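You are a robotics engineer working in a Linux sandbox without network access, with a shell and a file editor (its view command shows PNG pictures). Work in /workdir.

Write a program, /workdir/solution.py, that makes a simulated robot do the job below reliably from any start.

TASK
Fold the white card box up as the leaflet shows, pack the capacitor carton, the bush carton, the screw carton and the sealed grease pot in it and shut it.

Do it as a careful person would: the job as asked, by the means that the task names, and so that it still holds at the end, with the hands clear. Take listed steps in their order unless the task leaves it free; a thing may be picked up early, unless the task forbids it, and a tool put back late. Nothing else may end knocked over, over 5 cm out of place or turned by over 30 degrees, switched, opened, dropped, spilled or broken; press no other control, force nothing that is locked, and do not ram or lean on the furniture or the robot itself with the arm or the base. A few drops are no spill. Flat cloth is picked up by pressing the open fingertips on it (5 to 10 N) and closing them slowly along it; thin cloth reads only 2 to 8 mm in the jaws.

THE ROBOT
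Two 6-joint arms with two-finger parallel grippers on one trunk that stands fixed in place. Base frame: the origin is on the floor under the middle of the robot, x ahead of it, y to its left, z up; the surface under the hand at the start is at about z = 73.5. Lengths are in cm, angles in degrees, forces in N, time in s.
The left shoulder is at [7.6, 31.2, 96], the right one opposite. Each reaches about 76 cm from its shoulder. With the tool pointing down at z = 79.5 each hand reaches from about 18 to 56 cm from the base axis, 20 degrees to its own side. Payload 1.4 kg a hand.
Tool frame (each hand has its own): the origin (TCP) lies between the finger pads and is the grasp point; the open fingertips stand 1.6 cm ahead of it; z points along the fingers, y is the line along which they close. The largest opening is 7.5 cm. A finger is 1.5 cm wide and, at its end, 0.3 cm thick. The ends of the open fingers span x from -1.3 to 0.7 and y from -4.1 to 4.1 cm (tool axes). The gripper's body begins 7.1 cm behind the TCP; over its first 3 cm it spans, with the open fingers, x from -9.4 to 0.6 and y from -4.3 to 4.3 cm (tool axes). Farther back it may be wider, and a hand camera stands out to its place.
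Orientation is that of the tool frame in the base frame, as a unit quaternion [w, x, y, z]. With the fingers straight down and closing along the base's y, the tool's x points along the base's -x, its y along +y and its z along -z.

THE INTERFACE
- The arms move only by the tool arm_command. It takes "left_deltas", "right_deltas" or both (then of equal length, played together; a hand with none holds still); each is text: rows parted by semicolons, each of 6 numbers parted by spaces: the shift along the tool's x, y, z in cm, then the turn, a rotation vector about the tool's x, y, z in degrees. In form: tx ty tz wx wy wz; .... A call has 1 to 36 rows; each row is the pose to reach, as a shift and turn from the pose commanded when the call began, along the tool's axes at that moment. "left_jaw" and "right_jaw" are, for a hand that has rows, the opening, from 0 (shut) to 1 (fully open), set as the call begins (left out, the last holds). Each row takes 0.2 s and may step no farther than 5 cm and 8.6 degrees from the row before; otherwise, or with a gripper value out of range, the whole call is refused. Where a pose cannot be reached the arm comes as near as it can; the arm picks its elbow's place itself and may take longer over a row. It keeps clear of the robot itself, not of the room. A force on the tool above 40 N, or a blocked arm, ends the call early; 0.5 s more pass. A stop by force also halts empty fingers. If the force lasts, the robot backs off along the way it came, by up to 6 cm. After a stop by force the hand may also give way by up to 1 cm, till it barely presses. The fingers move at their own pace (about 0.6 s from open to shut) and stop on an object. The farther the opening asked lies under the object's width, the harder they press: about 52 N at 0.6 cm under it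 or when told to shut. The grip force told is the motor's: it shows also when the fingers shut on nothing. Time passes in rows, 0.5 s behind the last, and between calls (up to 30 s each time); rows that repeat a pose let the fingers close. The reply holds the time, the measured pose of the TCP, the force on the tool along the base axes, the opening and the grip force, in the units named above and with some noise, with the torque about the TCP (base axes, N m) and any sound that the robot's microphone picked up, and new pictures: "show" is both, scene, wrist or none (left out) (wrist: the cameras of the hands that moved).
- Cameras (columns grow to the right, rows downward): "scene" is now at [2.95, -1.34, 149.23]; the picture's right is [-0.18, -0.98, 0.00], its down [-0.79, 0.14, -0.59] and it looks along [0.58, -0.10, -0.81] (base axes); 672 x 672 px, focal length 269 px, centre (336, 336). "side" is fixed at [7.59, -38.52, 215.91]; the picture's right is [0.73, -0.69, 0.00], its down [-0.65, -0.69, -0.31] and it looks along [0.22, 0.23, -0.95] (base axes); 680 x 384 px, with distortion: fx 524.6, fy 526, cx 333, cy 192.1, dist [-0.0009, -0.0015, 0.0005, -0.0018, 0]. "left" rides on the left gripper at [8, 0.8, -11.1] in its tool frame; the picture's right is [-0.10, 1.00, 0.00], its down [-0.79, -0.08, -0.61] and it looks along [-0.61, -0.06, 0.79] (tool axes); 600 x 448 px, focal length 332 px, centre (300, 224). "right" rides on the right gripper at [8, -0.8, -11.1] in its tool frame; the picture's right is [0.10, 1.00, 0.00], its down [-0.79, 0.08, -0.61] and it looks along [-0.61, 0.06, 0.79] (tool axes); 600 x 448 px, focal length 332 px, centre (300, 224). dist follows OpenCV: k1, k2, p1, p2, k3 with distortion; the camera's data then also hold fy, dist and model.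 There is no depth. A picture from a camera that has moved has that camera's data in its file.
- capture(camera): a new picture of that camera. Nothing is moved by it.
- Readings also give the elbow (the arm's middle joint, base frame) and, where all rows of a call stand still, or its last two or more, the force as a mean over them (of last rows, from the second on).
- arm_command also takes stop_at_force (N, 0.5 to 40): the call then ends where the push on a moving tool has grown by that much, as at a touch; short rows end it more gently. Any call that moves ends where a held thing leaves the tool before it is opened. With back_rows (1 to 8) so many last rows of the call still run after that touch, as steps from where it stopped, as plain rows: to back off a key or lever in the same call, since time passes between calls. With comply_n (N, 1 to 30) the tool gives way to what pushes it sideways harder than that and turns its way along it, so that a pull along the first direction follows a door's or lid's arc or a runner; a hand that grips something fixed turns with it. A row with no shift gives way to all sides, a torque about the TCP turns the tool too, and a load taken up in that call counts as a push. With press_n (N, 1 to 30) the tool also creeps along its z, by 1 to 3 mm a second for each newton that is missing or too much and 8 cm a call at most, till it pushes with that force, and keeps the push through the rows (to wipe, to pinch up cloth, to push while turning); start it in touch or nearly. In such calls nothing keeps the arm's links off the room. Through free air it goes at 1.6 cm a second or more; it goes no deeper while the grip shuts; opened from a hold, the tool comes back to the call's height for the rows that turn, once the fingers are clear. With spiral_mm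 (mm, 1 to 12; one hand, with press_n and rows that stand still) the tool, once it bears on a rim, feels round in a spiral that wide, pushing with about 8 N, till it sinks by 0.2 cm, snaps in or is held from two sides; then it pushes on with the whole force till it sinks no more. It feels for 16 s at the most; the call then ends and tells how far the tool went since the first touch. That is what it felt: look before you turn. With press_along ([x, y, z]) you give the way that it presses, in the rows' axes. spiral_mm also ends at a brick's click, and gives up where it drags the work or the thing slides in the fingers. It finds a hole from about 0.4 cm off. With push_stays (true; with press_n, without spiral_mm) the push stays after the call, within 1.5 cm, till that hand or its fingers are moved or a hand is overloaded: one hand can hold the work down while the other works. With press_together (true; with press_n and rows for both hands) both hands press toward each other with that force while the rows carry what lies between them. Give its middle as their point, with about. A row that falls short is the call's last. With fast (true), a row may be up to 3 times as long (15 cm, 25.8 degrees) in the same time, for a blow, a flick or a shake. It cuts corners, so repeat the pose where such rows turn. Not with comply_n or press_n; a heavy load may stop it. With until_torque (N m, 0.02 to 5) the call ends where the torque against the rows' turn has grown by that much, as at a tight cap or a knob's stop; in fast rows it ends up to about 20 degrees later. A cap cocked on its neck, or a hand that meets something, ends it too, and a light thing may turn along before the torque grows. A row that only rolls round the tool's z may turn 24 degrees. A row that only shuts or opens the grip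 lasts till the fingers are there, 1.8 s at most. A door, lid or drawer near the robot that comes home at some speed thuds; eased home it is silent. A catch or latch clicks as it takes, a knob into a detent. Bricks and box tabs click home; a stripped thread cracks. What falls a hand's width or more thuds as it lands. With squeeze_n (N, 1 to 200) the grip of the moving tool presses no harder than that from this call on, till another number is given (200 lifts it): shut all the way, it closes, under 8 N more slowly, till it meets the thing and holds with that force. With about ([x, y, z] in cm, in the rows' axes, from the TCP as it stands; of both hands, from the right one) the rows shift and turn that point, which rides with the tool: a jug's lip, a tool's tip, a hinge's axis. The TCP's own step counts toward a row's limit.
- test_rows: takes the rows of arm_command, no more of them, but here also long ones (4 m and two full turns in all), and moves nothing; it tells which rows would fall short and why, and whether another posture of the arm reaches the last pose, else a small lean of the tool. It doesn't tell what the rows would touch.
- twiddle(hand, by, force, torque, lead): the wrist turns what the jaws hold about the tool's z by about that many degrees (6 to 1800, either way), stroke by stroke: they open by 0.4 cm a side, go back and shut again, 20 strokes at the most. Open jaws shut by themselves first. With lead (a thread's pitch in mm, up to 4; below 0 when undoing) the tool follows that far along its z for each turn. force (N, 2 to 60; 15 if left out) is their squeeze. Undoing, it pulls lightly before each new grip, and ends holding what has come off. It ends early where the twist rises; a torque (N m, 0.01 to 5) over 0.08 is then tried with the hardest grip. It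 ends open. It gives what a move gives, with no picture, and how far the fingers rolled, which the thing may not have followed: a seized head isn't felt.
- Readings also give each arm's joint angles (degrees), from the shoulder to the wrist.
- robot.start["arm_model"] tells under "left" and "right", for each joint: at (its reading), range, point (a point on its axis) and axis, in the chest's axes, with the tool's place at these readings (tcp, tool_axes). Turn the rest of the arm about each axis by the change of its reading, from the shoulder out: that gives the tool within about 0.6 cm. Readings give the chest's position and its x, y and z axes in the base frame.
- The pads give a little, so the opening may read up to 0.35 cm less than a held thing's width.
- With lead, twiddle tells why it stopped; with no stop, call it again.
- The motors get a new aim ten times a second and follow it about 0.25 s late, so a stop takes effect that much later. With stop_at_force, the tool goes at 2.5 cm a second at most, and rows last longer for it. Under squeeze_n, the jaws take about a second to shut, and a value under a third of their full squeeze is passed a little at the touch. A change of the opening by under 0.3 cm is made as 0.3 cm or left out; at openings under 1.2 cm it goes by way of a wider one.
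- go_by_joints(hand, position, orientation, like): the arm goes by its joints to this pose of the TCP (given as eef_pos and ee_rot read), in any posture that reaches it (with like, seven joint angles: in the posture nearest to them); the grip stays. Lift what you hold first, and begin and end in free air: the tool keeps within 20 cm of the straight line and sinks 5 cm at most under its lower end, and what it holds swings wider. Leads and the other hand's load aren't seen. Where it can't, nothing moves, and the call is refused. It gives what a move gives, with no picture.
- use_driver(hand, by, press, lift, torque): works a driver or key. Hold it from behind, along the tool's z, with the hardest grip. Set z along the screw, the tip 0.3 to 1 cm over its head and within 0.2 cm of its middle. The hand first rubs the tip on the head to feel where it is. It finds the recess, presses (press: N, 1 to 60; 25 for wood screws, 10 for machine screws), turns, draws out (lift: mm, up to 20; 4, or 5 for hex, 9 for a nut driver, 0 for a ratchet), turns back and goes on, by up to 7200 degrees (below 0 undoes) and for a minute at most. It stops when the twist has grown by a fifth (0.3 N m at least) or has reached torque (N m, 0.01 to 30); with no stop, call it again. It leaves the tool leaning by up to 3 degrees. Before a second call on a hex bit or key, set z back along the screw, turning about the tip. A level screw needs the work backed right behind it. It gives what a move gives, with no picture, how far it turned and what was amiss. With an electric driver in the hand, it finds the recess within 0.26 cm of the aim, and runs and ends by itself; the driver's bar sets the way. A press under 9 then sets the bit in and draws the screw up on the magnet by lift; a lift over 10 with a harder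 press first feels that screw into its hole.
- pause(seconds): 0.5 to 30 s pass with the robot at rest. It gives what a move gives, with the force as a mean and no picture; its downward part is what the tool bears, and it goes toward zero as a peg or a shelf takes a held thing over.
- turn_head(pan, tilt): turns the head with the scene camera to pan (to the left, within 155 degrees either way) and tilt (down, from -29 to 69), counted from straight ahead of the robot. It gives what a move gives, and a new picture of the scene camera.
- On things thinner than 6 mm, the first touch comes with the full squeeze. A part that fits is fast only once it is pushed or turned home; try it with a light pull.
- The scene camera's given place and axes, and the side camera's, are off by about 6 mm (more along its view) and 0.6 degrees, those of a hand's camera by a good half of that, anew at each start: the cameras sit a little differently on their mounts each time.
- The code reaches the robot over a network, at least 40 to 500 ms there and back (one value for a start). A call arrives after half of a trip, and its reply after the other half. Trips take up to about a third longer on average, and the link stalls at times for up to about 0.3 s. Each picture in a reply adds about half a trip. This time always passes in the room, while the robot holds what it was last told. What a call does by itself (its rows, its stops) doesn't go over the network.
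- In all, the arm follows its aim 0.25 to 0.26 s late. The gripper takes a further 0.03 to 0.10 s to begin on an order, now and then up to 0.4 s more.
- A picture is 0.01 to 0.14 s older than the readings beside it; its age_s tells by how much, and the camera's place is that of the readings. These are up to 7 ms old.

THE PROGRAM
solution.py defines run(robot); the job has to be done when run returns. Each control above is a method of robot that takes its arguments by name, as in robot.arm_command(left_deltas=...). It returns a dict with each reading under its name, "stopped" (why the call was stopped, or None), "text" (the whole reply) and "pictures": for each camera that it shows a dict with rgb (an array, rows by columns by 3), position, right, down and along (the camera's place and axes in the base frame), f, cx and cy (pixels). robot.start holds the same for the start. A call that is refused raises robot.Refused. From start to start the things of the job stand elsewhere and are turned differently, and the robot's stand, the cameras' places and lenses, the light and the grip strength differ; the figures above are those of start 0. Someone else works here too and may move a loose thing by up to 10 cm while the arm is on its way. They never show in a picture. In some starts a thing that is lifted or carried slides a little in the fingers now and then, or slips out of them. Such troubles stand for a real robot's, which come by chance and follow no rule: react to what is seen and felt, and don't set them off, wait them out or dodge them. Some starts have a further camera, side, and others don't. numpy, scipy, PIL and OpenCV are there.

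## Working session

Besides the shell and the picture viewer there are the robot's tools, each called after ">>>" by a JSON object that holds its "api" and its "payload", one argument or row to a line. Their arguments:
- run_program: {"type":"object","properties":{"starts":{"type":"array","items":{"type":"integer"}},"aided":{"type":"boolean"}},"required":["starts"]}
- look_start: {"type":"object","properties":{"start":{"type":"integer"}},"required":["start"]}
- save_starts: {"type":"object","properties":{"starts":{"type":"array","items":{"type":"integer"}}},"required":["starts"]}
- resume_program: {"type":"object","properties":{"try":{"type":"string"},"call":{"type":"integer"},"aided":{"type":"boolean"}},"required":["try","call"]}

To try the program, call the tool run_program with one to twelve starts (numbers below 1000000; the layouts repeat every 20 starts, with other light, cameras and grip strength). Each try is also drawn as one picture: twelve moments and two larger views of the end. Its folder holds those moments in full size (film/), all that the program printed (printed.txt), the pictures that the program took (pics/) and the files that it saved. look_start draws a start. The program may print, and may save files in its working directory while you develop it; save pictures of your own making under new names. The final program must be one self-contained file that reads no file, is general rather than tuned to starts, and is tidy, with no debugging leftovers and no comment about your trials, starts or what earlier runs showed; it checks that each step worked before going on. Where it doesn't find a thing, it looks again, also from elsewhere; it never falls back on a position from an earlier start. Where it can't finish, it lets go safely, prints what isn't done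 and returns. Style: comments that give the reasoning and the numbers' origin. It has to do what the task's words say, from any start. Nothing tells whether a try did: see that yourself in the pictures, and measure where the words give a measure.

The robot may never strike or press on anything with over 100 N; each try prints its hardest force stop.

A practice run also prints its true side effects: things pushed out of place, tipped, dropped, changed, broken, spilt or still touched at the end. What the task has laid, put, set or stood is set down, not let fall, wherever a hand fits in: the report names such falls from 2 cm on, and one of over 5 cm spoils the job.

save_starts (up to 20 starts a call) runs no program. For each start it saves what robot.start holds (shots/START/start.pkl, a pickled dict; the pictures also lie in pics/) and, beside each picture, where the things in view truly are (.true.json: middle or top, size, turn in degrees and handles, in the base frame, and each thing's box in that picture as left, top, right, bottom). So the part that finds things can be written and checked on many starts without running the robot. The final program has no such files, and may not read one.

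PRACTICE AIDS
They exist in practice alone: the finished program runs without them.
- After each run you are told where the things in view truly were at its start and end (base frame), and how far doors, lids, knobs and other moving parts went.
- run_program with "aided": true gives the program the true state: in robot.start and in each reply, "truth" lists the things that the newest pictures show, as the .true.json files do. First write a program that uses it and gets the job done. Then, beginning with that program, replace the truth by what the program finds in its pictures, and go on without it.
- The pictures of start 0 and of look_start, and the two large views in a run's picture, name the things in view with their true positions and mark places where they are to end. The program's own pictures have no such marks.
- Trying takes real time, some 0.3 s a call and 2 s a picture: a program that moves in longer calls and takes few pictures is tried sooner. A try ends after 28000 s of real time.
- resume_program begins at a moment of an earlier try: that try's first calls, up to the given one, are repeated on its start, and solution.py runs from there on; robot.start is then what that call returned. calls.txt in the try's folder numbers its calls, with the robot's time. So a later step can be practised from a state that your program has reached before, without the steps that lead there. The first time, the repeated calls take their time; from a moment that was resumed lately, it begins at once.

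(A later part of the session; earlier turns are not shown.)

```bash
cd /workdir && cat src/a_head.py src/b_kin.py src/c_model.py src/d_vis.py
```

```text
import numpy as np, cv2
from scipy.spatial.transform import Rotation
TABLE = 73.5
def V(*a):
    return np.array(a, float)
X, Y, Z = np.eye(3)
def unit(v):
    return v / np.linalg.norm(v)
def turn(vector):
    """Matrix of a rotation vector in degrees."""
    return cv2.Rodrigues(np.radians(V(*vector)))[0]
def rot(axis, degrees):
    return turn(unit(axis) * degrees)
def turn_between(A, B):
    """Rotation vector in degrees, in A's axes, that takes A to B."""
    return np.degrees(Rotation.from_matrix(A.T @ B).as_rotvec())
def frame(z, x):
    z = unit(z); x = unit(x - z * (x @ z))
    return np.column_stack([x, np.cross(z, x), z])
def cos(degrees):
    return np.cos(np.radians(degrees))
def sin(degrees):
    return np.sin(np.radians(degrees))
class Trouble(Exception):
    pass
HANDS = ('left', 'right')
SIDE = {'left': -1, 'right': 1}
TIP = V(.2, 0, 1.6)
WRIST = V(4.4, 0, 16.65) + TIP
# Sections through a finger, from the tip up: tool z, the flaring edge's x, thickness. The straight edge is at x = 0.7.
FINGER = [(1.6, -.4, .3), (-1.0, -3.4, .7), (-4.8, -9.4, 2.0), (-7.5, -9.4, 2.2)]
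LIMITS = np.array([[-148, 173], [-88, 118], [20, 175], [-88, 88], [2, 178], [-118, 118]], float)
STIFFNESS = V(300, 280, 250, 17, 17, 13)
def arm(hand, tip, R):
    """Joint angles, joint axes and a point on each axis for a pose of the fingertips; None if it is out of reach."""
    side = SIDE[hand]; base = V(6, -30 * side, 96)
    wrist = tip - R @ WRIST
    ahead = unit((wrist - base) * (1, 1, 0)); across = np.cross(Z, ahead)
    z = R[:, 2]; link = unit(z - across * (z @ across))
    shoulder, fourth = base + 2 * ahead, wrist - 7.4 * link
    a, b = (fourth - shoulder) @ ahead, (fourth - shoulder)[2]
    c = (a * a + b * b - 26.4 ** 2 - 25.23 ** 2) / (2 * 26.4 * 25.23)
    if abs(c) > 1:
        return None
    bend = np.degrees(np.arccos(c))
    q2 = np.degrees(np.arctan2(a, b) - np.arctan2(25.23 * sin(bend), 26.4 + 25.23 * c))
    q3 = bend + 13.77
    q4 = (np.degrees(np.arctan2(link @ ahead, link[2])) - q2 - q3 + 180) % 360 - 180
    q5 = 90 - side * np.degrees(np.arcsin(np.clip(z @ across, -1, 1)))
    fifth = np.cross(across, link)
    q6 = side * np.degrees(np.arctan2(np.cross(fifth, R[:, 0]) @ z, fifth @ R[:, 0]))
    q1 = side * np.degrees(np.arctan2(ahead[1], ahead[0]))
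    elbow = shoulder + 26.4 * (ahead * sin(q2) + Z * cos(q2))
    return (V(q1, q2, q3, q4, q5, q6), np.array([Z, across, across, across, fifth, z]),
            np.array([base, shoulder, elbow, fourth, wrist, wrist]))
def bent(chain, tip, R, degrees):
    """The pose after each joint of the chain has turned by so many degrees."""
    for axis, point, d in list(zip(chain[1], chain[2], degrees))[::-1]:
        Q = turn(axis * d)
        tip, R = point + Q @ (tip - point), Q @ R
    return tip, R
def torques(chain, force, at):
    return (chain[1] * np.cross((at - chain[2]) / 100, force)).sum(1)
def margin(hand, tip, R):
    """Degrees to the nearest joint limit; the wrist also has to stay clear of the robot's mounting plate (x < 15)."""
    chain = arm(hand, tip, R)
    if chain is None:
        return -99
    return min((chain[0] - LIMITS[:, 0]).min(), (LIMITS[:, 1] - chain[0]).min(), (chain[2][5][0] - 24) * 4)
def rolled(hand, tip, z, roll):
    """Tool axes with z as given and the last joint at about roll."""
    R = frame(z, (V(6, -30 * SIDE[hand], 0) - tip) * (1, 1, 0))
    for _ in range(4):
        chain = arm(hand, tip, R)
        if chain is not None:
            R = rot(z, (roll - chain[0][5]) * SIDE[hand]) @ R
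    return R
def eased(hand, tip, R):
    """The same axes, leant toward or away from the arm's base no more than it takes to bring them within reach."""
    across = np.cross(Z, (tip - V(6, -30 * SIDE[hand], 0)) * (1, 1, 0))
    return max((rot(across, lean) @ R for lean in sorted(range(-40, 41, 4), key=abs)), key=lambda Q: min(margin(hand, tip, Q), 6))
T = 0.28
def mirrored(half):
    return half + [(-x, y) for x, y in half[::-1]]
def build_panels():
    P = {}
    def add(name, parent, pivot, axis, outline):
        pts = np.array(outline, float)
        if np.sum(pts[:, 0] * np.roll(pts[:, 1], -1) - pts[:, 1] * np.roll(pts[:, 0], -1)) < 0:
            pts = pts[::-1]
        P[name] = dict(parent=parent, pivot=V(*pivot, T / 2), axis=V(*axis, 0), outline=pts)
    add('floor', None, (0, 0), (1, 0), mirrored([(9.15, -8.65), (9.15, 8.65)]))
    add('front', 'floor', (0, -8.65), (-1, 0), mirrored([(9.15, -13.97), (9.15, -8.65)]))
    add('top', 'front', (0, -13.97), (-1, 0), mirrored([(8.8, -14.64), (8.8, -13.97)]))
    add('inner', 'top', (0, -14.64), (-1, 0), mirrored([(3.3, -19.83), (3.5, -20.13), (6.5, -20.13), (6.7, -19.83), (8.8, -19.83), (8.8, -14.64)]))
    add('back', 'floor', (0, 8.65), (1, 0), mirrored([(9.15, 8.65), (9.15, 13.9)]))
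    add('lid', 'back', (0, 13.9), (1, 0), mirrored([(8.75, 13.9), (8.75, 30.35)]))
    add('flap', 'lid', (0, 30.35), (1, 0), mirrored([(8.25, 30.35), (7.1, 34.8)]))
    for s, n in ((1, 'near'), (-1, 'far')):
        m = lambda pts: [(s * x, y) for x, y in pts]
        add(n, 'floor', (9.15 * s, 0), (0, -s), m([(9.15, -8.33), (14.5, -8.33), (14.5, 8.33), (9.15, 8.33)]))
        for e, k in ((-1, ' front'), (1, ' back')):
            add(n + k, n, (11.9 * s, 8.33 * e), (e, 0), m([(x, y * e) for x, y in [(9.45, 8.33), (14.3, 8.33), (14.3, 12.35), (13.3, 14.35), (9.45, 14.35)]]))
        add(n + ' wing', 'lid', (8.75 * s, 22), (0, -s), m([(8.75, 14.6), (9.5, 14.6), (11.2, 16.0), (12.25, 17.6), (13.25, 19.4), (13.25, 27.9), (8.75, 29.7)]))
    return P
PANELS = build_panels()
def panel_poses(angles):
    out = {}
    for n, p in PANELS.items():
        if p['parent'] is None:
            out[n] = (np.eye(3), np.zeros(3)); continue
        R0, t0 = out[p['parent']]; R = rot(p['axis'], angles.get(n, 0.0))
        out[n] = (R0 @ R, t0 + R0 @ (p['pivot'] - R @ p['pivot']))
    return out
NAMES = list(PANELS)
SLOTS = [np.array([(a, -8.2), (a, -7.72), (b, -7.72), (b, -8.2)]) for a, b in ((-6.7, -3.3), (3.3, 6.7))]
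def panel_map():
    img = np.full((600, 320), -1, np.int16)
    for i, n in enumerate(NAMES):
        cv2.fillPoly(img, [np.round((PANELS[n]['outline'] + (16, 22)) * 160).astype(np.int32)], i, shift=4)
    return img
PANEL_MAP = panel_map()
def panel_at(xy):
    ij = np.round((np.clip(xy, -99, 99) + (16, 22)) * 10).astype(int)
    return PANEL_MAP[np.clip(ij[..., 1], 0, 599), np.clip(ij[..., 0], 0, 319)]
def cut_edges():
    rows = []
    for i, o in [(i, PANELS[n]['outline']) for i, n in enumerate(NAMES)] + [(0, s) for s in SLOTS]:
        for a, b in zip(o, np.roll(o, -1, 0)):
            length = np.linalg.norm(b - a); d = (b - a) / length
            for t in np.arange(.25, length - .2, .35):
                if panel_at(a + d * t + .16 * V(d[1], -d[0])) < 0 or any(o is s for s in SLOTS):
                    rows.append((i, *(a + d * t), *d))
    rows = np.array(rows)
    return rows[:, 0].astype(int), rows[:, 1:3], rows[:, 3:5]
EDGE_PANEL, EDGE_XY, EDGE_DIR = cut_edges()
def stacked(angles):
    P = panel_poses(angles)
    return np.array([P[n][0] for n in NAMES]), np.array([P[n][1] for n in NAMES])
def first_hit(eye, dirs, Rs, ts):
    """first panel along each ray (box frame), or -1"""
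    e = np.einsum('pji,pj->pi', Rs, eye - ts); d = np.einsum('pji,nj->pni', Rs, dirs)
    t = (np.where(e[:, 2] > T / 2, T, 0.0) - e[:, 2])[:, None] / np.where(abs(d[..., 2]) < 1e-6, 1e-6, d[..., 2])
    hit = (t > 0) & (panel_at(e[:, None, :2] + t[..., None] * d[..., :2]) == np.arange(len(Rs))[:, None])
    return np.where(hit.any(0), np.where(hit, t, np.inf).argmin(0), -1)
class Picture:
    def __init__(s, pic):
        s.rgb, s.f, s.c = pic['rgb'], pic['f'], V(pic['cx'] - .5, pic['cy'] - .5)
        s.pos = V(*pic['position'])
        s.axes = Rotation.from_matrix(np.column_stack([pic['right'], pic['down'], pic['along']])).as_matrix()
        im = s.rgb.astype('f') + 4
        s.blue = cv2.GaussianBlur(im[..., 2], (0, 0), .7)
        im = cv2.GaussianBlur(im, (0, 0), 1.0)
        s.warm = np.log(im[..., 0] / im[..., 2])
        s.white = np.percentile(s.blue, 90)
        s.warm -= np.median(s.warm[s.blue >= s.white])
        s.free = np.ones(s.blue.shape, np.uint8)
    def hide(s, corners):
        """Leaves out the part of the picture that a solid with these corners (camera axes) covers, with 9 pixels to spare."""
        hull = cv2.convexHull(np.round(s.pixels(corners)).astype(np.int32))
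        cv2.fillPoly(s.free, [hull], 0); cv2.polylines(s.free, [hull], True, 0, 18)
    def is_free(s, u):
        return cv2.remap(s.free, *np.moveaxis(np.atleast_2d(u).reshape(len(u), -1, 2).astype('f'), -1, 0), cv2.INTER_NEAREST).reshape(u.shape[:-1]) > 0
    def pixels(s, Q):
        return Q[..., :2] / np.maximum(Q[..., 2:], .5) * s.f + s.c
def edge_view(pos, axes, angles, sel=slice(None), side=None):
    """the cut edges' points in the camera's axes, on the face that the camera (box frame) sees"""
    Rs, ts = stacked(angles); k = EDGE_PANEL[sel]
    if side is None: side = np.where(np.einsum('pj,pj->p', Rs[:, :, 2], pos - ts) > T / 2, T, 0.0)[k]
    return (np.einsum('nij,nj->ni', Rs[k], np.c_[EDGE_XY[sel], side]) + ts[k] - pos) @ axes, side, Rs, ts
def find_edges(pic, pos, axes, angles, reach):
    """for each edge point that should show: its pixel, its normal and up to three steps from white to dark along it"""
    Q, side, Rs, ts = edge_view(pos, axes, angles); k = EDGE_PANEL; u = pic.pixels(Q)
    shift = lambda d: pic.pixels(Q + np.einsum('nij,nj->ni', Rs[k], d) @ axes) - u
    t = shift(np.c_[.05 * EDGE_DIR, 0 * k]); spacing = np.linalg.norm(t, axis=1) * 7 + 1e-9
    n = t[:, ::-1] * (7, -7) / spacing[:, None]
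    n *= np.sign((shift(np.c_[.05 * EDGE_DIR[:, ::-1] * (1, -1), 0 * k]) * n).sum(1))[:, None]
    band = (shift(np.c_[0 * k, 0 * k, T - 2 * side]) * n).sum(1)
    hits = lambda d: first_hit(pos, np.c_[(u + d * n - pic.c) / pic.f, np.ones(len(u))] @ axes.T, Rs, ts)
    beyond = hits(2)
    sel = np.flatnonzero((Q[:, 2] > 3) & pic.is_free(u + 3 * n) & pic.is_free(u - 3 * n) & (hits(-2.5) == k)
                         & ((beyond < 0) | (band > 1.8)))
    if len(sel) == 0: return None
    u, n = u[sel], n[sel]
    d = np.arange(-reach - 4, reach + 8.1, .5); G = (u[:, None] + n[:, None] * d[:, None]).astype('f')
    L, C = (cv2.remap(I, G[..., 0], G[..., 1], cv2.INTER_LINEAR, borderValue=np.nan) for I in (pic.blue, pic.warm))
    at = lambda A, px: A[:, 8 + int(2 * px):len(d) - 16 + int(2 * px)]
    a, b, c = (np.nan_to_num(at(L, px - 1) - at(L, px + 1)) for px in (-.5, 0, .5))
    inside = at(L, -3)
    ok = (b >= a) & (b > c) & (b > .1 * inside) & (inside > .25 * pic.white) & (at(C, -4) < .25) & at(pic.is_free(G), 0) \
        & ((at(C, 2) - at(C, -4) > .08) | (at(L, 2) < .6 * inside))
    rank = np.argsort(np.where(ok, -b / np.nan_to_num(inside, nan=1) / (1 + (d[8:-16] / reach) ** 2), 1), 1)[:, :3]
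    step = np.where(ok, d[8:-16] + .25 * (a - c) / np.minimum(a - 2 * b + c, -1e-6), 1e4)
    return sel, side[sel], u, n, np.take_along_axis(step, rank, 1), np.minimum(spacing[sel] / 4, 1)
def fit(pic, scene, count, reaches=(40, 12, 4)):
    """scene(x) gives the camera's place and axes in the box frame and the folds, for count unknowns x of unit spread"""
    x = np.zeros(count); rng = np.random.default_rng(0)
    for reach in reaches:
        found = find_edges(pic, *scene(x), reach)
        if found is None: return x, np.eye(count), {name: (0, 0) for name in NAMES}
        sel, side, u, n, steps, weight = found
        J = np.array([((pic.pixels(edge_view(*scene(x + e), sel, side)[0]) - u) * n).sum(1) * 100 for e in np.eye(count) * .01]).T
        tries = 60 if reach > 20 else 12 if reach > 5 else 1
        D = rng.normal(size=(tries, count)) * min(1, reach / 40); D[0] = 0
        for scale in np.geomspace(max(reach / 4, 1), max(reach / 20, .8), 10):
            e = steps - (D @ J.T)[..., None]
            e = np.take_along_axis(e, abs(e).argmin(2)[..., None], 2)[..., 0]
            w = .25 * weight / (1 + (e / scale) ** 2) ** 2 / scale ** 2
            H = np.einsum('tn,ni,nj->tij', w, J, J, optimize=True) + np.eye(count)
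            score = (.125 * weight / (1 + (e / scale) ** 2)).sum(1) * 2 - ((x + D) ** 2).sum(1) / 2
            D += np.linalg.solve(H, ((w * e) @ J - x - D)[..., None])[..., 0]
        best = score.argmax(); x = x + D[best]
    good = abs(e[best]) < 1.5; k = EDGE_PANEL[sel]
    return x, np.linalg.inv(H[best]), {name: (int((good & (k == i)).sum()), int((k == i).sum())) for i, name in enumerate(NAMES)}
def find_tip(pic, guess):
    """the topmost point of a dark finger against white card"""
    u0, v0 = np.round(guess).astype(int)
    g = cv2.resize(pic.rgb[v0 - 26:v0 + 26, u0 - 26:u0 + 26, 0].astype('f'), None, fx=4, fy=4, interpolation=cv2.INTER_CUBIC)
    dark, light = np.percentile(g[-24:], 8), np.percentile(g, 80)
    if light < dark + 30: return None
    n, lab, st, _ = cv2.connectedComponentsWithStats((g < min(dark + .4 * (light - dark), 2 * dark + 10)).astype(np.uint8))
    best = [i for i in range(1, n) if st[i, 1] > 4 and st[i, 1] + st[i, 3] == len(g) and st[i, 4] > 600]
    if len(best) != 1: return None
    m = lab == best[0]; top = np.argmax(m.sum(1) >= 8); cols = np.flatnonzero(m[top + 5])
    if len(cols) > 40: return None
    return V(u0 - 26 + (cols.mean() + .5) / 4 - .5, v0 - 26 + top / 4 - .5)
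```

```bash
cd /workdir && cat src/e_cell.py
```

```text
HINGES = NAMES[1:]
BOX, FOLDS = slice(0, 3), slice(3, 3 + len(HINGES))
JOINTS = {h: slice(FOLDS.stop + 9 * i, FOLDS.stop + 9 * i + 6) for i, h in enumerate(HANDS)}
MOUNT = {h: slice(JOINTS[h].stop, JOINTS[h].stop + 3) for h in HANDS}
OPEN = 7.5
CORNER = V(.7, 0, 1.3) - TIP
class Pose:
    """Where the point between the fingertips is to be (box frame), and the force with which the hand is to push at a point."""
    def __init__(s, tip, R, push=V(0, 0, 0), at=None):
        s.tip, s.R, s.push, s.at = tip, R, push, tip if at is None else at
class Cell:
    def __init__(s, robot):
        s.robot, s.last = robot, robot.start
        s.aim = {h: s.reading(h) for h in HANDS}
        s.x = np.zeros(MOUNT['right'].stop)
        spread = np.full(len(s.x), .05)
        for h in HANDS:
            spread[JOINTS[h]], spread[MOUNT[h]] = (.7, .7, 1, 2, 2, 2.5), .35
        s.P = np.diag(spread ** 2)
        s.shift = {h: np.zeros(3) for h in HANDS}
        s.seen = {}
    def call(s, name, **arguments):
        reply = getattr(s.robot, name)(**arguments)
        if 'left_eef_pos' in reply:
            s.last = reply
        return reply
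    def reading(s, hand):
        w, x, y, z = s.last[hand + '_ee_rot']
        R = Rotation.from_quat([x, y, z, w]).as_matrix()
        return V(*s.last[hand + '_eef_pos']) + R @ TIP, R
    def box(s, x=None):
        x = s.x if x is None else x
        return V(x[0], x[1], TABLE), rot(Z, x[2])
    def fold(s, name):
        return s.x[FOLDS][HINGES.index(name)]
    def spread(s, name):
        return np.sqrt(np.diag(s.P)[FOLDS][HINGES.index(name)])
    def expect(s, name, angle, spread):
        i = FOLDS.start + HINGES.index(name)
        s.x[i], s.P[i], s.P[:, i] = angle, 0, 0
        s.P[i, i] = spread ** 2
    def loosen(s, cm, degrees):
        s.P[BOX, BOX] += np.diag(V(cm, cm, degrees) ** 2)
    def pose(s, hand):
        """The hand's true pose in the box frame."""
        tip, R = s.reading(hand); o, B = s.box()
        tip, R = bent(arm(hand, tip, R), tip, R, s.x[JOINTS[hand]])
        return Pose(B.T @ (tip - o), B.T @ R)
    def gap(s, hand):
        return s.last[hand + '_opening']
    def force(s, hand):
        return s.box()[1].T @ V(*s.last[hand + '_ft_force'])
    def world(s, pose):
        o, B = s.box()
        return o + B @ pose.tip, B @ pose.R
    def command(s, hand, pose):
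        """What the readings have to be asked for, so that the hand stands at the pose and pushes as it says."""
        o, B = s.box(); tip, R = s.world(pose)
        chain = arm(hand, tip, R)
        if chain is None:
            return tip, R
        give = np.degrees(torques(chain, B @ pose.push, o + B @ pose.at) / STIFFNESS)
        return bent(chain, tip, R, give - s.x[JOINTS[hand]])
    def margin(s, hand, pose):
        return min(margin(hand, *s.world(pose)), margin(hand, *s.command(hand, pose)))
    def drive(s, hand, targets, step=3.0, swing=7.0, gap=None, **options):
        """Straight moves through targets given as readings. Tells whether the hand went all the way."""
        rows = []; tip, R = s.aim[hand]
        for to_tip, to_R in targets:
            w = turn_between(R, to_R)
            n = int(max(np.linalg.norm(to_tip - tip) / step, np.linalg.norm(w) / swing)) + 1
            rows += [(tip + (to_tip - tip) * i / n, R @ turn(w * i / n)) for i in range(1, n + 1)]
            tip, R = to_tip, to_R
        if gap is not None:
            options[hand + '_jaw'] = float(np.clip(gap / OPEN, 0, 1))
        for first in range(0, len(rows), 36):
            tip, R = s.aim[hand]; part = rows[first:first + 36]
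            options[hand + '_deltas'] = '; '.join(
                ' '.join('%.3f' % v for v in (*(R.T @ (t - Q @ TIP - tip) + TIP), *turn_between(R, Q))) for t, Q in part)
            reply = s.call('arm_command', **options)
            s.aim[hand] = part[-1]
            if reply['stopped'] or 'out of reach' in reply['text']:
                s.aim[hand] = s.reading(hand)
                return False
        return True
    def move(s, hand, *poses, **options):
        return s.drive(hand, [s.command(hand, p) for p in poses], **options)
    def travel(s, hand, pose, height=14, **options):
        """Up, across with the last joint kept within its range, and down."""
        (t0, R0), (t1, R1) = s.aim[hand], s.command(hand, pose)
        a, b = (V(t[0], t[1], max(t[2], TABLE + height)) for t in (t0, t1))
        roll0, roll1 = (arm(hand, t, R)[0][5] for t, R in (s.reading(hand), (t1, R1)))
        way = [(a, R0)]
        steps = int(max(np.linalg.norm(b - a) / 10, abs(roll1 - roll0) / 30)) + 1
        for f in np.arange(1, steps) / steps:
            t = a + (b - a) * f
            way.append((t, rolled(hand, t, unit(R0[:, 2] * (1 - f) + R1[:, 2] * f), roll0 + (roll1 - roll0) * f)))
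        done = s.drive(hand, [(t, eased(hand, t, R)) for t, R in way + [(b, R1)]] + [(t1, R1)], **options)
        s.settle(hand)
        return done
    def picture(s, camera):
        return Picture(s.call('capture', camera=camera)['pictures'][camera])
    def settle(s, hand):
        """In free air the arm rests within 2 mm of its aim, so more than that is what a stop has left over."""
        (t0, R0), (t1, R1) = s.aim[hand], s.reading(hand)
        if np.linalg.norm(t1 - t0) > .3 or np.linalg.norm(turn_between(R0, R1)) > .9:
            s.aim[hand] = t1, R1
    def hide_fingers(s, hand, pic):
        tip, R = s.reading(hand); lens, axes = R.T @ (pic.pos - tip) + s.shift[hand], R.T @ pic.axes
        solids = [[(x, side * (s.gap(hand) / 2 + y), z) for z, flare, thick in pair for x in (flare, .7) for y in (0, thick)]
                  for side in (-1, 1) for pair in zip(FINGER, FINGER[1:])]
        for solid in solids + [[(x, y, z) for x in (-9.4, .7) for y in (-6, 6) for z in (-6.8, -12)]]:
            pic.hide((np.array(solid) - TIP - lens) @ axes)
    def match(s, hand, pic, pressing=False):
        """Fits the card's edges in a picture of the hand's camera, starting from the present estimate."""
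        tip, R = s.reading(hand); chain = arm(hand, tip, R)
        lens, axes = R.T @ (pic.pos - tip) + s.shift[hand], R.T @ pic.axes
        L = np.linalg.cholesky(s.P + 1e-9 * np.eye(len(s.x)))
        play = V(.3, 1, 1, 1.5, 1.5, 1) if pressing else V(.15, .15, .2, .3, .3, .3)
        def scene(z):
            x = s.x + L @ z[6:]; o, B = s.box(x)
            t, Q = bent(chain, tip, R, x[JOINTS[hand]] + play * z[:6])
            return B.T @ (t + Q @ lens - o), B.T @ Q @ turn(x[MOUNT[hand]]) @ axes, dict(zip(HINGES, x[FOLDS]))
        z, C, seen = fit(pic, scene, 6 + len(s.x))
        good = sum(g for g, _ in seen.values())
        return dict(x=s.x + L @ z[6:], P=L @ C[6:, 6:] @ L.T, seen=seen, good=good, view=scene(z))
    def look(s, hand, fold=None, guesses=(), pic=None):
        """Updates the estimate from a picture. Where a fold isn't as expected, the guesses for it are tried too."""
        s.settle(hand)
        pic = pic or s.picture(hand)
        s.hide_fingers(hand, pic)
        best = s.match(hand, pic)
        sure = lambda m: m['good'] >= 30 and (fold is None or m['seen'][fold][0] >= max(8, .45 * m['seen'][fold][1]))
        if not sure(best):
            kept = s.x.copy(), s.P.copy()
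            for guess in guesses:
                s.expect(fold, guess, 10)
                best = max(best, s.match(hand, pic), key=lambda m: m['good'] + 1000 if sure(m) else 0)
            s.x, s.P = kept
        s.seen = best['seen']; s.debug(pic, best['view'])
        if best['good'] >= 30:
            s.x, s.P = best['x'], best['P']
        return sure(best) and (fold is None or s.spread(fold) < 3.5)
    def upright(s, hand, tip, lean=V(0, 0, 0), roll=0):
        """The pose at a point with the last joint at roll, leaning so many degrees toward a level direction if it can."""
        o, B = s.box(); at = o + B @ tip
        return Pose(tip, B.T @ eased(hand, at, rolled(hand, at, B @ turn(np.cross(Z, lean)) @ -Z, roll)))
    def measure(s, hand, fold, expected, guesses=range(0, 101, 20)):
        """Measures a fold after work on it: from where the hand is and, if that isn't clear, from two more places."""
        s.expect(fold, expected, 10); s.loosen(.5, 1.5)
        for roll in (None, 0, 50):
            if roll is not None:
                R, t = panel_poses(dict(zip(HINGES, s.x[FOLDS])))[fold]
                middle = R @ V(*PANELS[fold]['outline'].mean(0), 0) + t
                s.travel(hand, s.upright(hand, middle * (.8, 1, 0) + Z * 10, roll=roll), height=10, gap=OPEN)
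                s.expect(fold, s.fold(fold), 10)
            if s.look(hand, fold, guesses):
                return True
        return False
    def debug(s, *a):
        pass
    def find_fingers(s, hand, pic):
        """Corrects the camera's place on the hand by where it sees the open fingertips."""
        tip, R = s.reading(hand); lens, axes = R.T @ (pic.pos - tip), R.T @ pic.axes
        corners = [CORNER + Y * side * (s.gap(hand) / 2 + .08) for side in (-1, 1)]
        pixels = [find_tip(pic, pic.pixels((c - lens) @ axes)) for c in corners]
        if any(p is None for p in pixels):
            return False
        rays = [unit(axes @ V(*((p - pic.c) / pic.f), 1)) for p in pixels]
        across = [np.eye(3) - np.outer(r, r) for r in rays]
        shift = np.linalg.solve(sum(across) + .005 * np.eye(3), sum(A @ (c - lens) for A, c in zip(across, corners)))
        if np.linalg.norm(shift) > 1.5:
            return False
        s.shift[hand] = shift
        return True
```

```bash
cd /workdir && cat src/g_pinch.py src/h_ears.py src/i_front.py src/z_dev.py
```

```text
# crease point, direction in which the panel lies, panel length
CREASES = {'far': (V(-9.15, 0, T), -X, 5.35), 'near': (V(9.15, 0, T), X, 5.35),
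           'far wing': (V(-8.75, 23.5, T), -X, 4.5), 'near wing': (V(8.75, 23.5, T), X, 4.5),
           'flap': (V(0, 30.35, T), Y, 4.45), 'inner': (V(0, -15.2, T), -Y, 4.63)}
LEAN, PRESS = 36, 22
def spring_back(peak):
    return max(0, .6 * (peak - 15))
class Pinch:
    def __init__(s, cell, hand, name):
        s.cell, s.hand, s.name = cell, hand, name
        s.crease, s.out, s.length = CREASES[name]
        s.axis = np.cross(s.out, Z)
        s.inside, s.sink = 2, 0
        options = []
        for side in (1, -1):
            for slant in range(-20, 31, 5):
                s.R = frame(-Z - side * np.tan(np.radians(slant)) * s.axis, side * s.axis)
                room = min(cell.margin(hand, s.pose(lean, gap, PRESS)) for lean, gap in ((0, OPEN), (LEAN, 6), (LEAN, 2)))
                options.append((min(room, 20) - .3 * abs(slant - 10), side, slant, s.R))
        best = max(options, key=lambda o: o[0]); s.R = best[3]
    def pose(s, lean, gap, press=0, height=0):
        at = s.crease - s.out * (s.inside + .3) + Z * (height - s.sink * press / PRESS); Q = rot(s.axis, lean)
        return Pose(at + Q @ s.out * (gap / 2 + .3), Q @ s.R, -press * (Z + .25 * s.out), at)
    def tilt(s, pose):
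        y = pose.R[:, 1]
        return np.degrees(np.arcsin(y[2] * np.sign(y @ s.out)))
    def move(s, *poses, **options):
        return s.cell.move(s.hand, *poses, **options)
    def share(s):
        """0 with all of the load on the inner finger, 1 with all on the outer one"""
        c, h = s.cell, s.hand
        torque = c.box()[1].T @ V(*c.last[h + '_wrist_torque']) @ s.axis
        return .5 + 100 * torque / max(c.force(h)[2], 8) / c.gap(h)
    def press(s, lean, gap):
        s.sink = 0
        s.move(*[s.pose(lean, gap, 0, 1.5)] * 2, gap=gap)
        s.move(s.pose(lean, gap, 5), s.pose(lean, gap, PRESS), step=.6)
        for _ in range(4):
            error = 27 - s.cell.force(s.hand)[2]
            if abs(error) < 3:
                break
            s.sink += np.clip(error * .03, -.4, .4)
            s.move(s.pose(lean, gap, PRESS))
        s.say('down a=%.1f sink %.2f' % (s.inside, s.sink))
    def release(s, lean, peak):
        gaps = np.linspace(s.cell.gap(s.hand), OPEN, 4)
        way = [s.pose(lean, g, 8) for g in gaps] + [s.pose(lean, OPEN, 0, 3.5), s.pose(0, OPEN, 0, 7)]
        if not 25 < spring_back(peak) < 60:
            way.append(Pose(s.crease - 8 * s.out + 7 * Z, s.R))
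        s.move(*way, gap=OPEN)
    def first_stroke(s, squeeze, lean=LEAN):
        c, h = s.cell, s.hand
        s.inside = 1.0; gap = min(s.inside + s.length + .7, OPEN); level = 0
        s.press(level, gap)
        for _ in range(5):
            if s.share() > .35:
                break
            level -= .9
            s.move(s.pose(level, gap, PRESS))
        s.say('level %.1f' % level)
        s.inside -= .4; gap -= .7
        s.move(*[s.pose(level, gap, PRESS)] * 4, gap=gap - 1.3, squeeze_n=squeeze); s.say('shut')
        gap = c.gap(h)
        s.move(s.pose(level + lean / 2, gap - .1, PRESS), s.pose(level + lean + 2, gap - .4, PRESS), swing=5); s.say('lean')
        s.release(lean, lean)
        return lean
    def path(s, angle, rise):
        """lean and gap with the panel at that angle and its edge so far up the outer finger"""
        def solve(radius, rise):
            d = V(s.inside + radius * cos(angle) + T / 2 * sin(angle), radius * sin(angle) - T / 2 * (1 + cos(angle)))
            reach = np.linalg.norm(d)
            return np.degrees(np.arctan2(d[1], d[0]) - np.arcsin(min(1, rise / reach))), np.sqrt(max(reach ** 2 - rise ** 2, 0))
        return solve(s.length, rise) if angle < 90 + LEAN else solve(s.length - rise, 0)
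    def stroke(s, goal):
        c, h, L = s.cell, s.hand, s.length
        start = c.fold(s.name)
        s.inside = min(OPEN - (.8 if start < 50 else 1.1) - L * cos(start), L + .5)
        rise = min(L * sin(start) - T, L - s.inside * sin(LEAN))
        end = start
        while end < goal and s.path(end + 2, rise)[0] < LEAN + 1.5 and (end < 120 or s.inside > -L * cos(goal) - .5):
            end += 2
        lean, gap = s.path(start, rise)
        s.press(0, OPEN)
        s.move(*[s.pose(lean, gap, PRESS)] * 3, gap=gap - .5, squeeze_n=15); s.say('shut rise %.1f' % rise)
        angles = np.linspace(start, end, int((end - start) / 25) + 2)
        for a, b in zip(angles, angles[1:]):
            way = [s.path(t, rise) for t in np.linspace(a, b, 4)[1:]]
            lean, gap = way[-1]
            done = s.move(*[s.pose(l, g, PRESS) for l, g in way], gap=gap - .5, squeeze_n=15 if b < 110 else 25); s.say('to %d: %.0f %.1f' % (b, lean, gap))
            if not done:
                end = b
                break
        s.release(lean, end)
        return end
    def say(s, t, v=None):
        c, h = s.cell, s.hand
        def d(p):
            y = p.R[:, 1] * np.sign(p.R[:, 1] @ s.out); q = p.tip - y * c.gap(h) / 2 - s.crease
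            return '%.1f z%.1f th%.0f' % (-q @ s.out, q[2], s.tilt(p))
        f = c.force(h)
        if v: print(c.n, t, c.state())
        elif VERBOSE: print(c.n, t, '|', d(c.pose(h)), '| F %.0f %.0f sh %.1f' % (f @ s.out, f[2], s.share()), 'g', c.gap(h), round(c.last[h + '_gripper_force']))
def pinch_up(cell, hand, name, enough, goal=174):
    pinch = Pinch(cell, hand, name)
    squeeze = 20
    for stroke in range(9):
        angle = cell.fold(name)
        if angle >= enough:
            return
        cell.travel(hand, pinch.pose(0, OPEN, 0, 7), height=7, gap=OPEN)
        if stroke == 0:
            cell.loosen(.3, 1); cell.look(hand)
        if angle < 7:
            peak = pinch.first_stroke(squeeze); squeeze = min(squeeze + 4, 28)
        else:
            peak = pinch.stroke(goal)
        cell.measure(hand, name, max(angle, spring_back(peak)))
    raise Trouble('the %s panel does not stay up' % name)
def pin(cell, hand, pose, force=22):
    """Holds the card down on the table with the shut fingers."""
    at = lambda height, push: Pose(pose.tip + Z * height, pose.R, -Z * push)
    cell.travel(hand, at(2.5, 0), gap=0)
    cell.move(hand, at(0, 4), at(0, force - 5), step=.6)
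    sink = 0
    for _ in range(4):
        error = force - cell.force(hand)[2]
        if abs(error) < 4:
            break
        sink += np.clip(error * .03, -.4, .4)
        cell.move(hand, at(-sink, force - 5))
    print(cell.n, 'pin', hand, cell.force(hand), 'sink %.2f' % sink, cell.pose(hand).tip)
def unpin(cell, hand, pose):
    cell.move(hand, Pose(pose.tip, pose.R, -Z * 4), Pose(pose.tip + Z * 2, pose.R), step=.8)
def fold_ear(cell, hand, wall, end):
    name = wall + ' ' + end
    out, along = CREASES[wall][1], (-Y if end == 'front' else Y)
    gap, slant = 6, (.36 if end == 'front' else 0)
    R = frame(-Z + slant * along, -along)
    def pose(finger, angle, radius, height, hinge=9.6):
        tip = out * (hinge - radius * sin(angle) - finger * gap / 2) + along * (8.33 + radius * cos(angle) + slant * max(3.5 - height, 0)) + Z * height
        o, B = cell.box()
        return Pose(tip, B.T @ eased(hand, o + B @ tip, B @ R))
    cell.travel(hand, pose(1, -30, 5.4, 7.5), height=8, gap=gap, squeeze_n=15)
    cell.loosen(.2, .5); cell.look(hand)
    if cell.fold(name) < 45:
        cell.move(hand, pose(1, -30, 5.4, 1.2), *[pose(1, a, 4.6 - a / 200, 1.2) for a in range(0, 106, 15)], step=1.5)
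        cell.move(hand, pose(1, 60, 4.6, 2), pose(1, 40, 4.8, 7.5))
    last = pose(-1, 135, 4, 2.6, 9.15)
    cell.move(hand, pose(-1, 18, 4.6, 7.5, 10.2), *[pose(-1, a, 4.2, 2.6, 10.2) for a in range(18, 110, 18)], last, step=2)
    cell.move(hand, *[last] * 5, gap=1.1)
    print(cell.n, 'clamp', cell.force(hand), cell.gap(hand), cell.state(name))
    cell.move(hand, *[last] * 4, pose(-1, 135, 4, 5.5, 9.15), pose(-1, 100, 3, 8, 9.15), gap=gap)
    cell.expect(wall, cell.fold(wall), 4); cell.expect(name, 85, 8)
def fold_ears(cell):
    pins = [(Pose(V(2, -7.2, T), frame(-Z + .5 * Y, X)), [('near', 'back'), ('far', 'back')]),
            (Pose(V(-6.5, -17.8, T), frame(-Z + .5 * Y, X)), [('near', 'front')]),
            (Pose(V(6.5, -17.8, T), frame(-Z + .3 * Y - .1 * X, -Y)), [('far', 'front')])]
    for pose, ears in pins:
        cell.travel('right', cell.upright('right', V(0, 14, 10)), height=10)
        pin(cell, 'left', pose)
        for wall, end in ears:
            fold_ear(cell, 'right', wall, end)
        cell.travel('right', cell.upright('right', V(0, 14, 10)), height=10)
        unpin(cell, 'left', pose)
    cell.travel('left', cell.upright('left', V(5, -38, 16)))
    for wall in ('near', 'far'):
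        for end in ('back', 'front'):
            cell.measure('right', wall + ' ' + end, 85)
def strip(front, top, inner, along=5.19):
    """The point so far down the inner wall, on its outer face, with the three folds at these angles."""
    point = V(0, -8.65, T / 2)
    for length, angle in ((5.32, front), (.67, front + top), (along, front + top + inner)):
        point = point + length * V(0, -cos(angle), sin(angle))
    return point - T / 2 * V(0, sin(angle), cos(angle))
def edge_height(cell):
    return strip(*(cell.fold(name) for name in ('front', 'top', 'inner')))[2]
def lift_inner_wall(cell):
    pinch = Pinch(cell, 'right', 'inner')
    for squeeze in (20, 24, 28, 28):
        cell.travel('right', pinch.pose(0, OPEN, 0, 7), height=7, gap=OPEN)
        cell.loosen(.3, 1); cell.look('right')
        pinch.first_stroke(squeeze, 50)
        cell.expect('top', 3, 3)
        cell.measure('right', 'inner', 15, (0, 30))
        print('edge', edge_height(cell), cell.state())
        if edge_height(cell) > .9:
            return
    raise Trouble('the inner wall does not come off the table')
def roll_front(cell):
    hand = 'left'
    def pose(lead, lean, gap, push=0):
        """The leading finger's tip at a point, the hand leaning outward."""
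        R = frame(V(0, sin(lean), -cos(lean)), X)
        return Pose(lead + 2 * X - V(0, cos(lean), sin(lean)) * gap / 2, R, push * Y)
    def say(t):
        cell.picture(hand); p = cell.pose(hand); y = p.R[:, 1] * np.sign(p.R[1, 1])
        print(cell.n, t, 'lead', (p.tip + y * cell.gap(hand) / 2)[1:], 'trail', (p.tip - y * cell.gap(hand) / 2)[1:], cell.force(hand), cell.last['left_gripper_force'],
              ' '.join('%s %.0f' % (short(n), cell.true[n]) for n in ('front', 'top', 'inner', 'near', 'far', 'near front', 'far front')))
        cell.keep()
    cell.travel(hand, pose(V(0, -20.6, 5), 30, 0), gap=0)
    cell.look(hand); say('hover')
    edge = lambda *angles: strip(*angles) + V(0, .65 - .3, -1.7)
    cell.move(hand, pose(V(0, -20.6, .6), 30, 0), pose(V(0, -19.3, .55), 30, 0), step=1); say('in')
    cell.move(hand, pose(edge(10, 8, 12), 32, 0), pose(edge(22, 12, 16), 36, 0), pose(strip(38, 18, 22, 3.4) - .3 * Y, 40, 0), step=1); say('up')
    cell.move(hand, pose(strip(52, 24, 24, 3.4), 40, 0), step=1); say('up')
    cell.move(hand, *[pose(strip(52, 24, 24, 3.4), 40, 5.5)] * 3, gap=5.5, squeeze_n=20); say('open')
    cell.move(hand, pose(strip(65, 32, 30, 3.4), 40, 5.5), pose(strip(75, 40, 36, 3.4), 40, 5.5), step=1); say('over')
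    for top, lean in ((45, 38), (58, 32), (68, 24), (78, 13), (90, 0)):
        lead = strip(90, top, top, 3.3)
        gap = (lead[1] + 8.79) / cos(lean)
        cell.move(hand, *[pose(lead, lean, gap, 3)] * 3, gap=gap - .3, step=1); say('top %d gap %.1f' % (top, gap))
    cell.move(hand, *[pose(lead, 0, gap)] * 4, gap=0, squeeze_n=30); say('shut')
    cell.move(hand, *[pose(lead, 0, gap)] * 3, gap=3); say('open')
import pickle, builtins, os
np.set_printoptions(precision=2, suppress=True, linewidth=200)
_log = open('log.txt', 'w')
def print(*a): builtins.print(*a, file=_log, flush=True)
TRUE = {'left side': 'far', 'right side': 'near', 'left front ear': 'far front', 'left back ear': 'far back', 'right front ear': 'near front', 'right back ear': 'near back',
        'front wall': 'front', 'wall top': 'top', 'inner wall': 'inner', 'back wall': 'back', 'lid': 'lid', 'left lid wing': 'far wing', 'right lid wing': 'near wing'}
short = lambda n: ''.join(w[0] for w in n.split()) if ' ' in n else n
_Cell = Cell
class Cell(_Cell):
    def __init__(s, robot):
        _Cell.__init__(s, robot); s.n = 0; s.true = {}; s.tbox = None; s.things = {}; s.note(robot.start); s.rec = []
    def note(s, o):
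        t = o.get('truth')
        if isinstance(t, dict): t = t.get('things', t)
        for x in t or []:
            n = x['name'].replace('white card box', '').strip(); s.things[n] = x
            if n == '': s.tbox = V(*x['centre'][:2], x['yaw'])
            if 'now' in x: s.true[TRUE.get(n, 'flap' if 'flap' in n else n)] = x['now']
    def call(s, name, **a):
        o = _Cell.call(s, name, **a); s.n += 1; s.note(o)
        extra = [l[:150] for l in o['text'].split('\n') if any(k in l for k in ('reach', 'sound', 'heard', 'click', 'thud'))]
        if extra or o.get('stopped'): print('   !', s.n, (o.get('stopped') or '')[:90], extra)
        if 'passed its limit' in (o.get('stopped') or '') and 'stop_at_force' not in a:
            s.stops = getattr(s, 'stops', 0) + 1
            if s.stops > getattr(s, 'allow', 1): raise SystemExit
        return o
    def debug(s, pic, scene):
        im = pic.rgb.copy(); im[..., 2][pic.free == 0] = 110; f = find_edges(pic, *scene, 4)
        if f is not None:
            for p, e in zip(f[2], abs(f[4]).min(1)): cv2.circle(im, tuple(int(v) for v in np.round(p)), 1, (0, 255, 0) if e < 1.5 else (255, 0, 0), -1)
        cv2.putText(im, str(s.n), (5, 440), 0, .8, (0, 255, 255), 2)
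        cv2.imwrite('v%03d.jpg' % s.n, im[..., ::-1])
    def look(s, hand, fold=None, guesses=(), pic=None):
        pic = pic or s.picture(hand)
        pickle.dump(dict(hand=hand, fold=fold, guesses=guesses, x=s.x, P=s.P, shift=s.shift, true=s.true, tbox=s.tbox, last={k: v for k, v in s.last.items() if k not in ('pictures', 'truth')},
                         pic=dict(rgb=cv2.imencode('.png', pic.rgb)[1], f=pic.f, cx=pic.c[0] + .5, cy=pic.c[1] + .5, position=pic.pos, right=pic.axes[:, 0], down=pic.axes[:, 1], along=pic.axes[:, 2])), open('s%03d.pkl' % s.n, 'wb'))
        p = _Cell.look(s, hand, fold, guesses, pic); s.keep()
        return p
    def measure(s, hand, fold, *a, **k):
        n = s.n; ok = _Cell.measure(s, hand, fold, *a, **k)
        print(s.n, fold, 'ok' if ok else 'UNSURE', '+%d' % (s.n - n), s.seen[fold], '%.1f' % s.spread(fold), s.state(fold))
        return ok
    def keep(s):
        pickle.dump((s.x, s.P, s.shift, s.aim), open('k%03d.pkl' % s.n, 'wb'))
    def load(s):
        s.x, s.P, s.shift, s.aim = pickle.loads(KEPT); s.n = RESUME
    def state(s, only=None):
        out = ['%s %.0f/%s' % (short(n), s.fold(n), '%.0f' % s.true[n] if n in s.true else '?') for n in HINGES if n == only or abs(s.fold(n) - s.true.get(n, s.fold(n))) > 3 or not only and abs(s.fold(n)) > 1.5]
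        e = s.x[BOX] - s.tbox if s.tbox is not None else s.x[BOX].copy(); e[2] = (e[2] + 180) % 360 - 180
        return '[%s] boxerr %.1f %.1f %.1f m%d' % (' '.join(out), *e, sum(g for g, _ in s.seen.values()))
    def from_truth(s):
        s.x[BOX] = s.tbox; s.loosen(.1, .3)
        for n, a in s.true.items():
            if n in HINGES: s.expect(n, a, 1 if abs(a) > 1 else .05)
VERBOSE = False
```

```bash
cd /workdir && cat exp/cal.py exp/p3.py exp/p4.py; W=170 ./log.sh | tail -50; cat dev.py sh.py replay.py; nproc
```

```text
def calibrate(c, h, at=V(5, 2, 10)):
    R = c.box()[1].T @ rolled(h, c.world(Pose(at, np.eye(3)))[0], -Z, 0)
    c.travel(h, Pose(at, R), gap=OPEN); pic = c.picture(h); ok = c.find_fingers(h, pic); c.look(h, pic=pic)
    print(c.n, 'cal', h, ok, c.shift[h], c.x[JOINTS[h]], c.state())
def run(robot):
    c = Cell(robot); c.from_truth()
    calibrate(c, 'right')
    lift_inner_wall(c)
    pinch_up(c, 'right', 'far', 68, 138)
    pinch_up(c, 'right', 'near', 68, 138)
    c.travel('right', c.upright('right', V(0, 25, 12)))
    calibrate(c, 'left', V(3, -6, 10))
    fold_ears(c)
    pin(c, 'right', Pose(V(0, 4, T), frame(-Z - .5 * Y, X))); c.keep()
    roll_front(c)
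def run(robot):
    c = Cell(robot); c.load()
    fold_ears(c); c.keep()
2 cal right True [ 0.12  0.34 -0.24] [-0.57 -0.73  0.41 -0.3  -0.46  1.52] [] boxerr 0.0 0.0 0.0 m167
16 inner ok +5 (53, 53) 2.9 [inner 19/21] boxerr 0.3 0.0 -0.5 m128
edge 2.0551672883738283 [top 3/1 inner 19/21] boxerr 0.3 0.0 -0.5 m128
28 far ok +3 (37, 37) 1.1 [far 17/18] boxerr 0.1 0.1 -0.1 m155
36 far ok +1 (41, 41) 1.3 [far 30/30] boxerr 0.2 0.0 -0.7 m124
45 far ok +1 (42, 42) 1.2 [far 42/42] boxerr 0.0 0.1 -0.6 m129
54 far ok +1 (41, 41) 1.0 [far 57/57] boxerr 0.0 -0.0 -0.5 m135
63 far ok +1 (33, 33) 2.3 [far 64/61] boxerr 0.2 0.3 -0.0 m106
73 far ok +1 (31, 31) 1.7 [far 76/75] boxerr 0.3 0.2 0.1 m103
87 near ok +1 (20, 40) 3.2 [near 15/17] boxerr 0.1 0.0 -0.1 m101
98 near ok +3 (47, 47) 0.6 [near 31/29] boxerr 0.3 0.1 0.0 m151
108 near ok +1 (35, 43) 2.6 [near 44/42] boxerr 0.2 0.2 -0.0 m79
118 near ok +1 (36, 39) 3.1 [near 59/58] boxerr 0.2 0.1 0.1 m108
129 near ok +1 (38, 38) 2.2 [near 70/69] boxerr 0.3 0.0 -0.0 m110
import json, glob, numpy as np, cv2
from PIL import Image
def load(path):
    c = json.load(open(path.replace('.png', '.json')))
    c = {k: (np.array(v) if isinstance(v, list) else v) for k, v in c.items()}
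    c['rgb'] = np.array(Image.open(path).convert('RGB'))
    return c
def ray(c, u, v):
    return c['along'] + c['right'] * (u - c['cx']) / c['f'] + c['down'] * (v - c['cy']) / c['f']
def onz(c, u, v, z):
    d = ray(c, u, v); return c['position'] + d * (z - c['position'][2]) / d[2]
def sheet(paths, out, cols=3, crop=None, scale=1, rot=False):
    ims = [Image.open(p).convert('RGB') if isinstance(p, str) else Image.fromarray(p) for p in paths]
    if crop: ims = [i.crop(crop) for i in ims]
    if rot: ims = [i.rotate(180) for i in ims]
    if scale != 1: ims = [i.resize((int(i.width * scale), int(i.height * scale)), Image.LANCZOS) for i in ims]
    w = max(i.width for i in ims); h = max(i.height for i in ims)
    W = Image.new('RGB', (w * cols, h * ((len(ims) + cols - 1) // cols)))
    for k, i in enumerate(ims): W.paste(i, ((k % cols) * w, (k // cols) * h))
    W.save(out)
def top(c, s=4, X=(0, 90), Y=(-65, 45), z=73.6):
    ys, xs = np.meshgrid(np.arange(Y[1], Y[0], -1 / s), np.arange(X[1], X[0], -1 / s))
    P = np.stack([xs, ys, xs * 0 + z], -1) - c['position']
    d = P @ c['along']; u = P @ c['right'] / d * c['f'] + c['cx']; v = P @ c['down'] / d * c['f'] + c['cy']
    return cv2.remap(c['rgb'], u.astype('f'), v.astype('f'), cv2.INTER_CUBIC)
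def truth(i):
    T = {}
    for f in glob.glob(f'shots/{i}/pics/*.true.json'):
        for t in json.load(open(f))['things']: T[t['name']] = t
    return T
import sys, glob, os
from dev import *
# usage: sh.py run cam first last [cols] [scale] [crop l t r b]
a = sys.argv
run = a[1] if a[1] != '-' else sorted(glob.glob('runs/*'))[-1]
fs = [f for f in sorted(glob.glob(f'{run}/pics/*.png')) if any(c in os.path.basename(f) for c in a[2].split(',')) and int(a[3]) <= int(os.path.basename(f)[:3]) <= int(a[4])]
print([os.path.basename(f)[:-4] for f in fs])
sheet(fs, 'tmp/a.png', cols=int(a[5]) if len(a) > 5 else 3, scale=float(a[6]) if len(a) > 6 else .6, crop=tuple(map(int, a[7:11])) if len(a) > 7 else None)
"""replay.py <run prefix> [calls...]: redo the looks of a run offline"""
import sys, glob, os, pickle
src = open('/workdir/lib2.py').read() + open('/workdir/src/z_dev.py').read().replace("_log = open('log.txt', 'w')", "_log = sys.stdout")
exec(src)
D = glob.glob('/workdir/runs/' + sys.argv[1] + '*')[0]; os.makedirs('/workdir/tmp/rp', exist_ok=True); os.chdir('/workdir/tmp/rp')
for f in glob.glob('v*.jpg'): os.remove(f)
class Rb: pass
def cell_at(f):
    d = pickle.load(open(f, 'rb')); r = Rb(); r.start = d['last']; c = Cell(r)
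    c.x, c.P, c.shift, c.true, c.tbox = d['x'], d['P'], d['shift'], d['true'], d['tbox']; c.n = int(f[-7:-4])
    d['pic']['rgb'] = cv2.imdecode(d['pic']['rgb'], 1)
    return c, d, Picture(d['pic'])
if __name__ == '__main__':
    for f in sorted(glob.glob(D + '/s[0-9]*.pkl')):
        if len(sys.argv) > 2 and str(int(f[-7:-4])) not in sys.argv[2:]: continue
        c, d, pic = cell_at(f)
        ok = _Cell.look(c, d['hand'], d.get('fold'), d.get('guesses', ()), pic)
        print(c.n, d.get('fold'), ok, c.seen.get(d.get('fold')), c.state())
    sys.path.append('/workdir'); import dev
    dev.sheet(sorted(glob.glob('v*.jpg'))[:9], '/workdir/tmp/a.png', cols=3, scale=.7)
2
```

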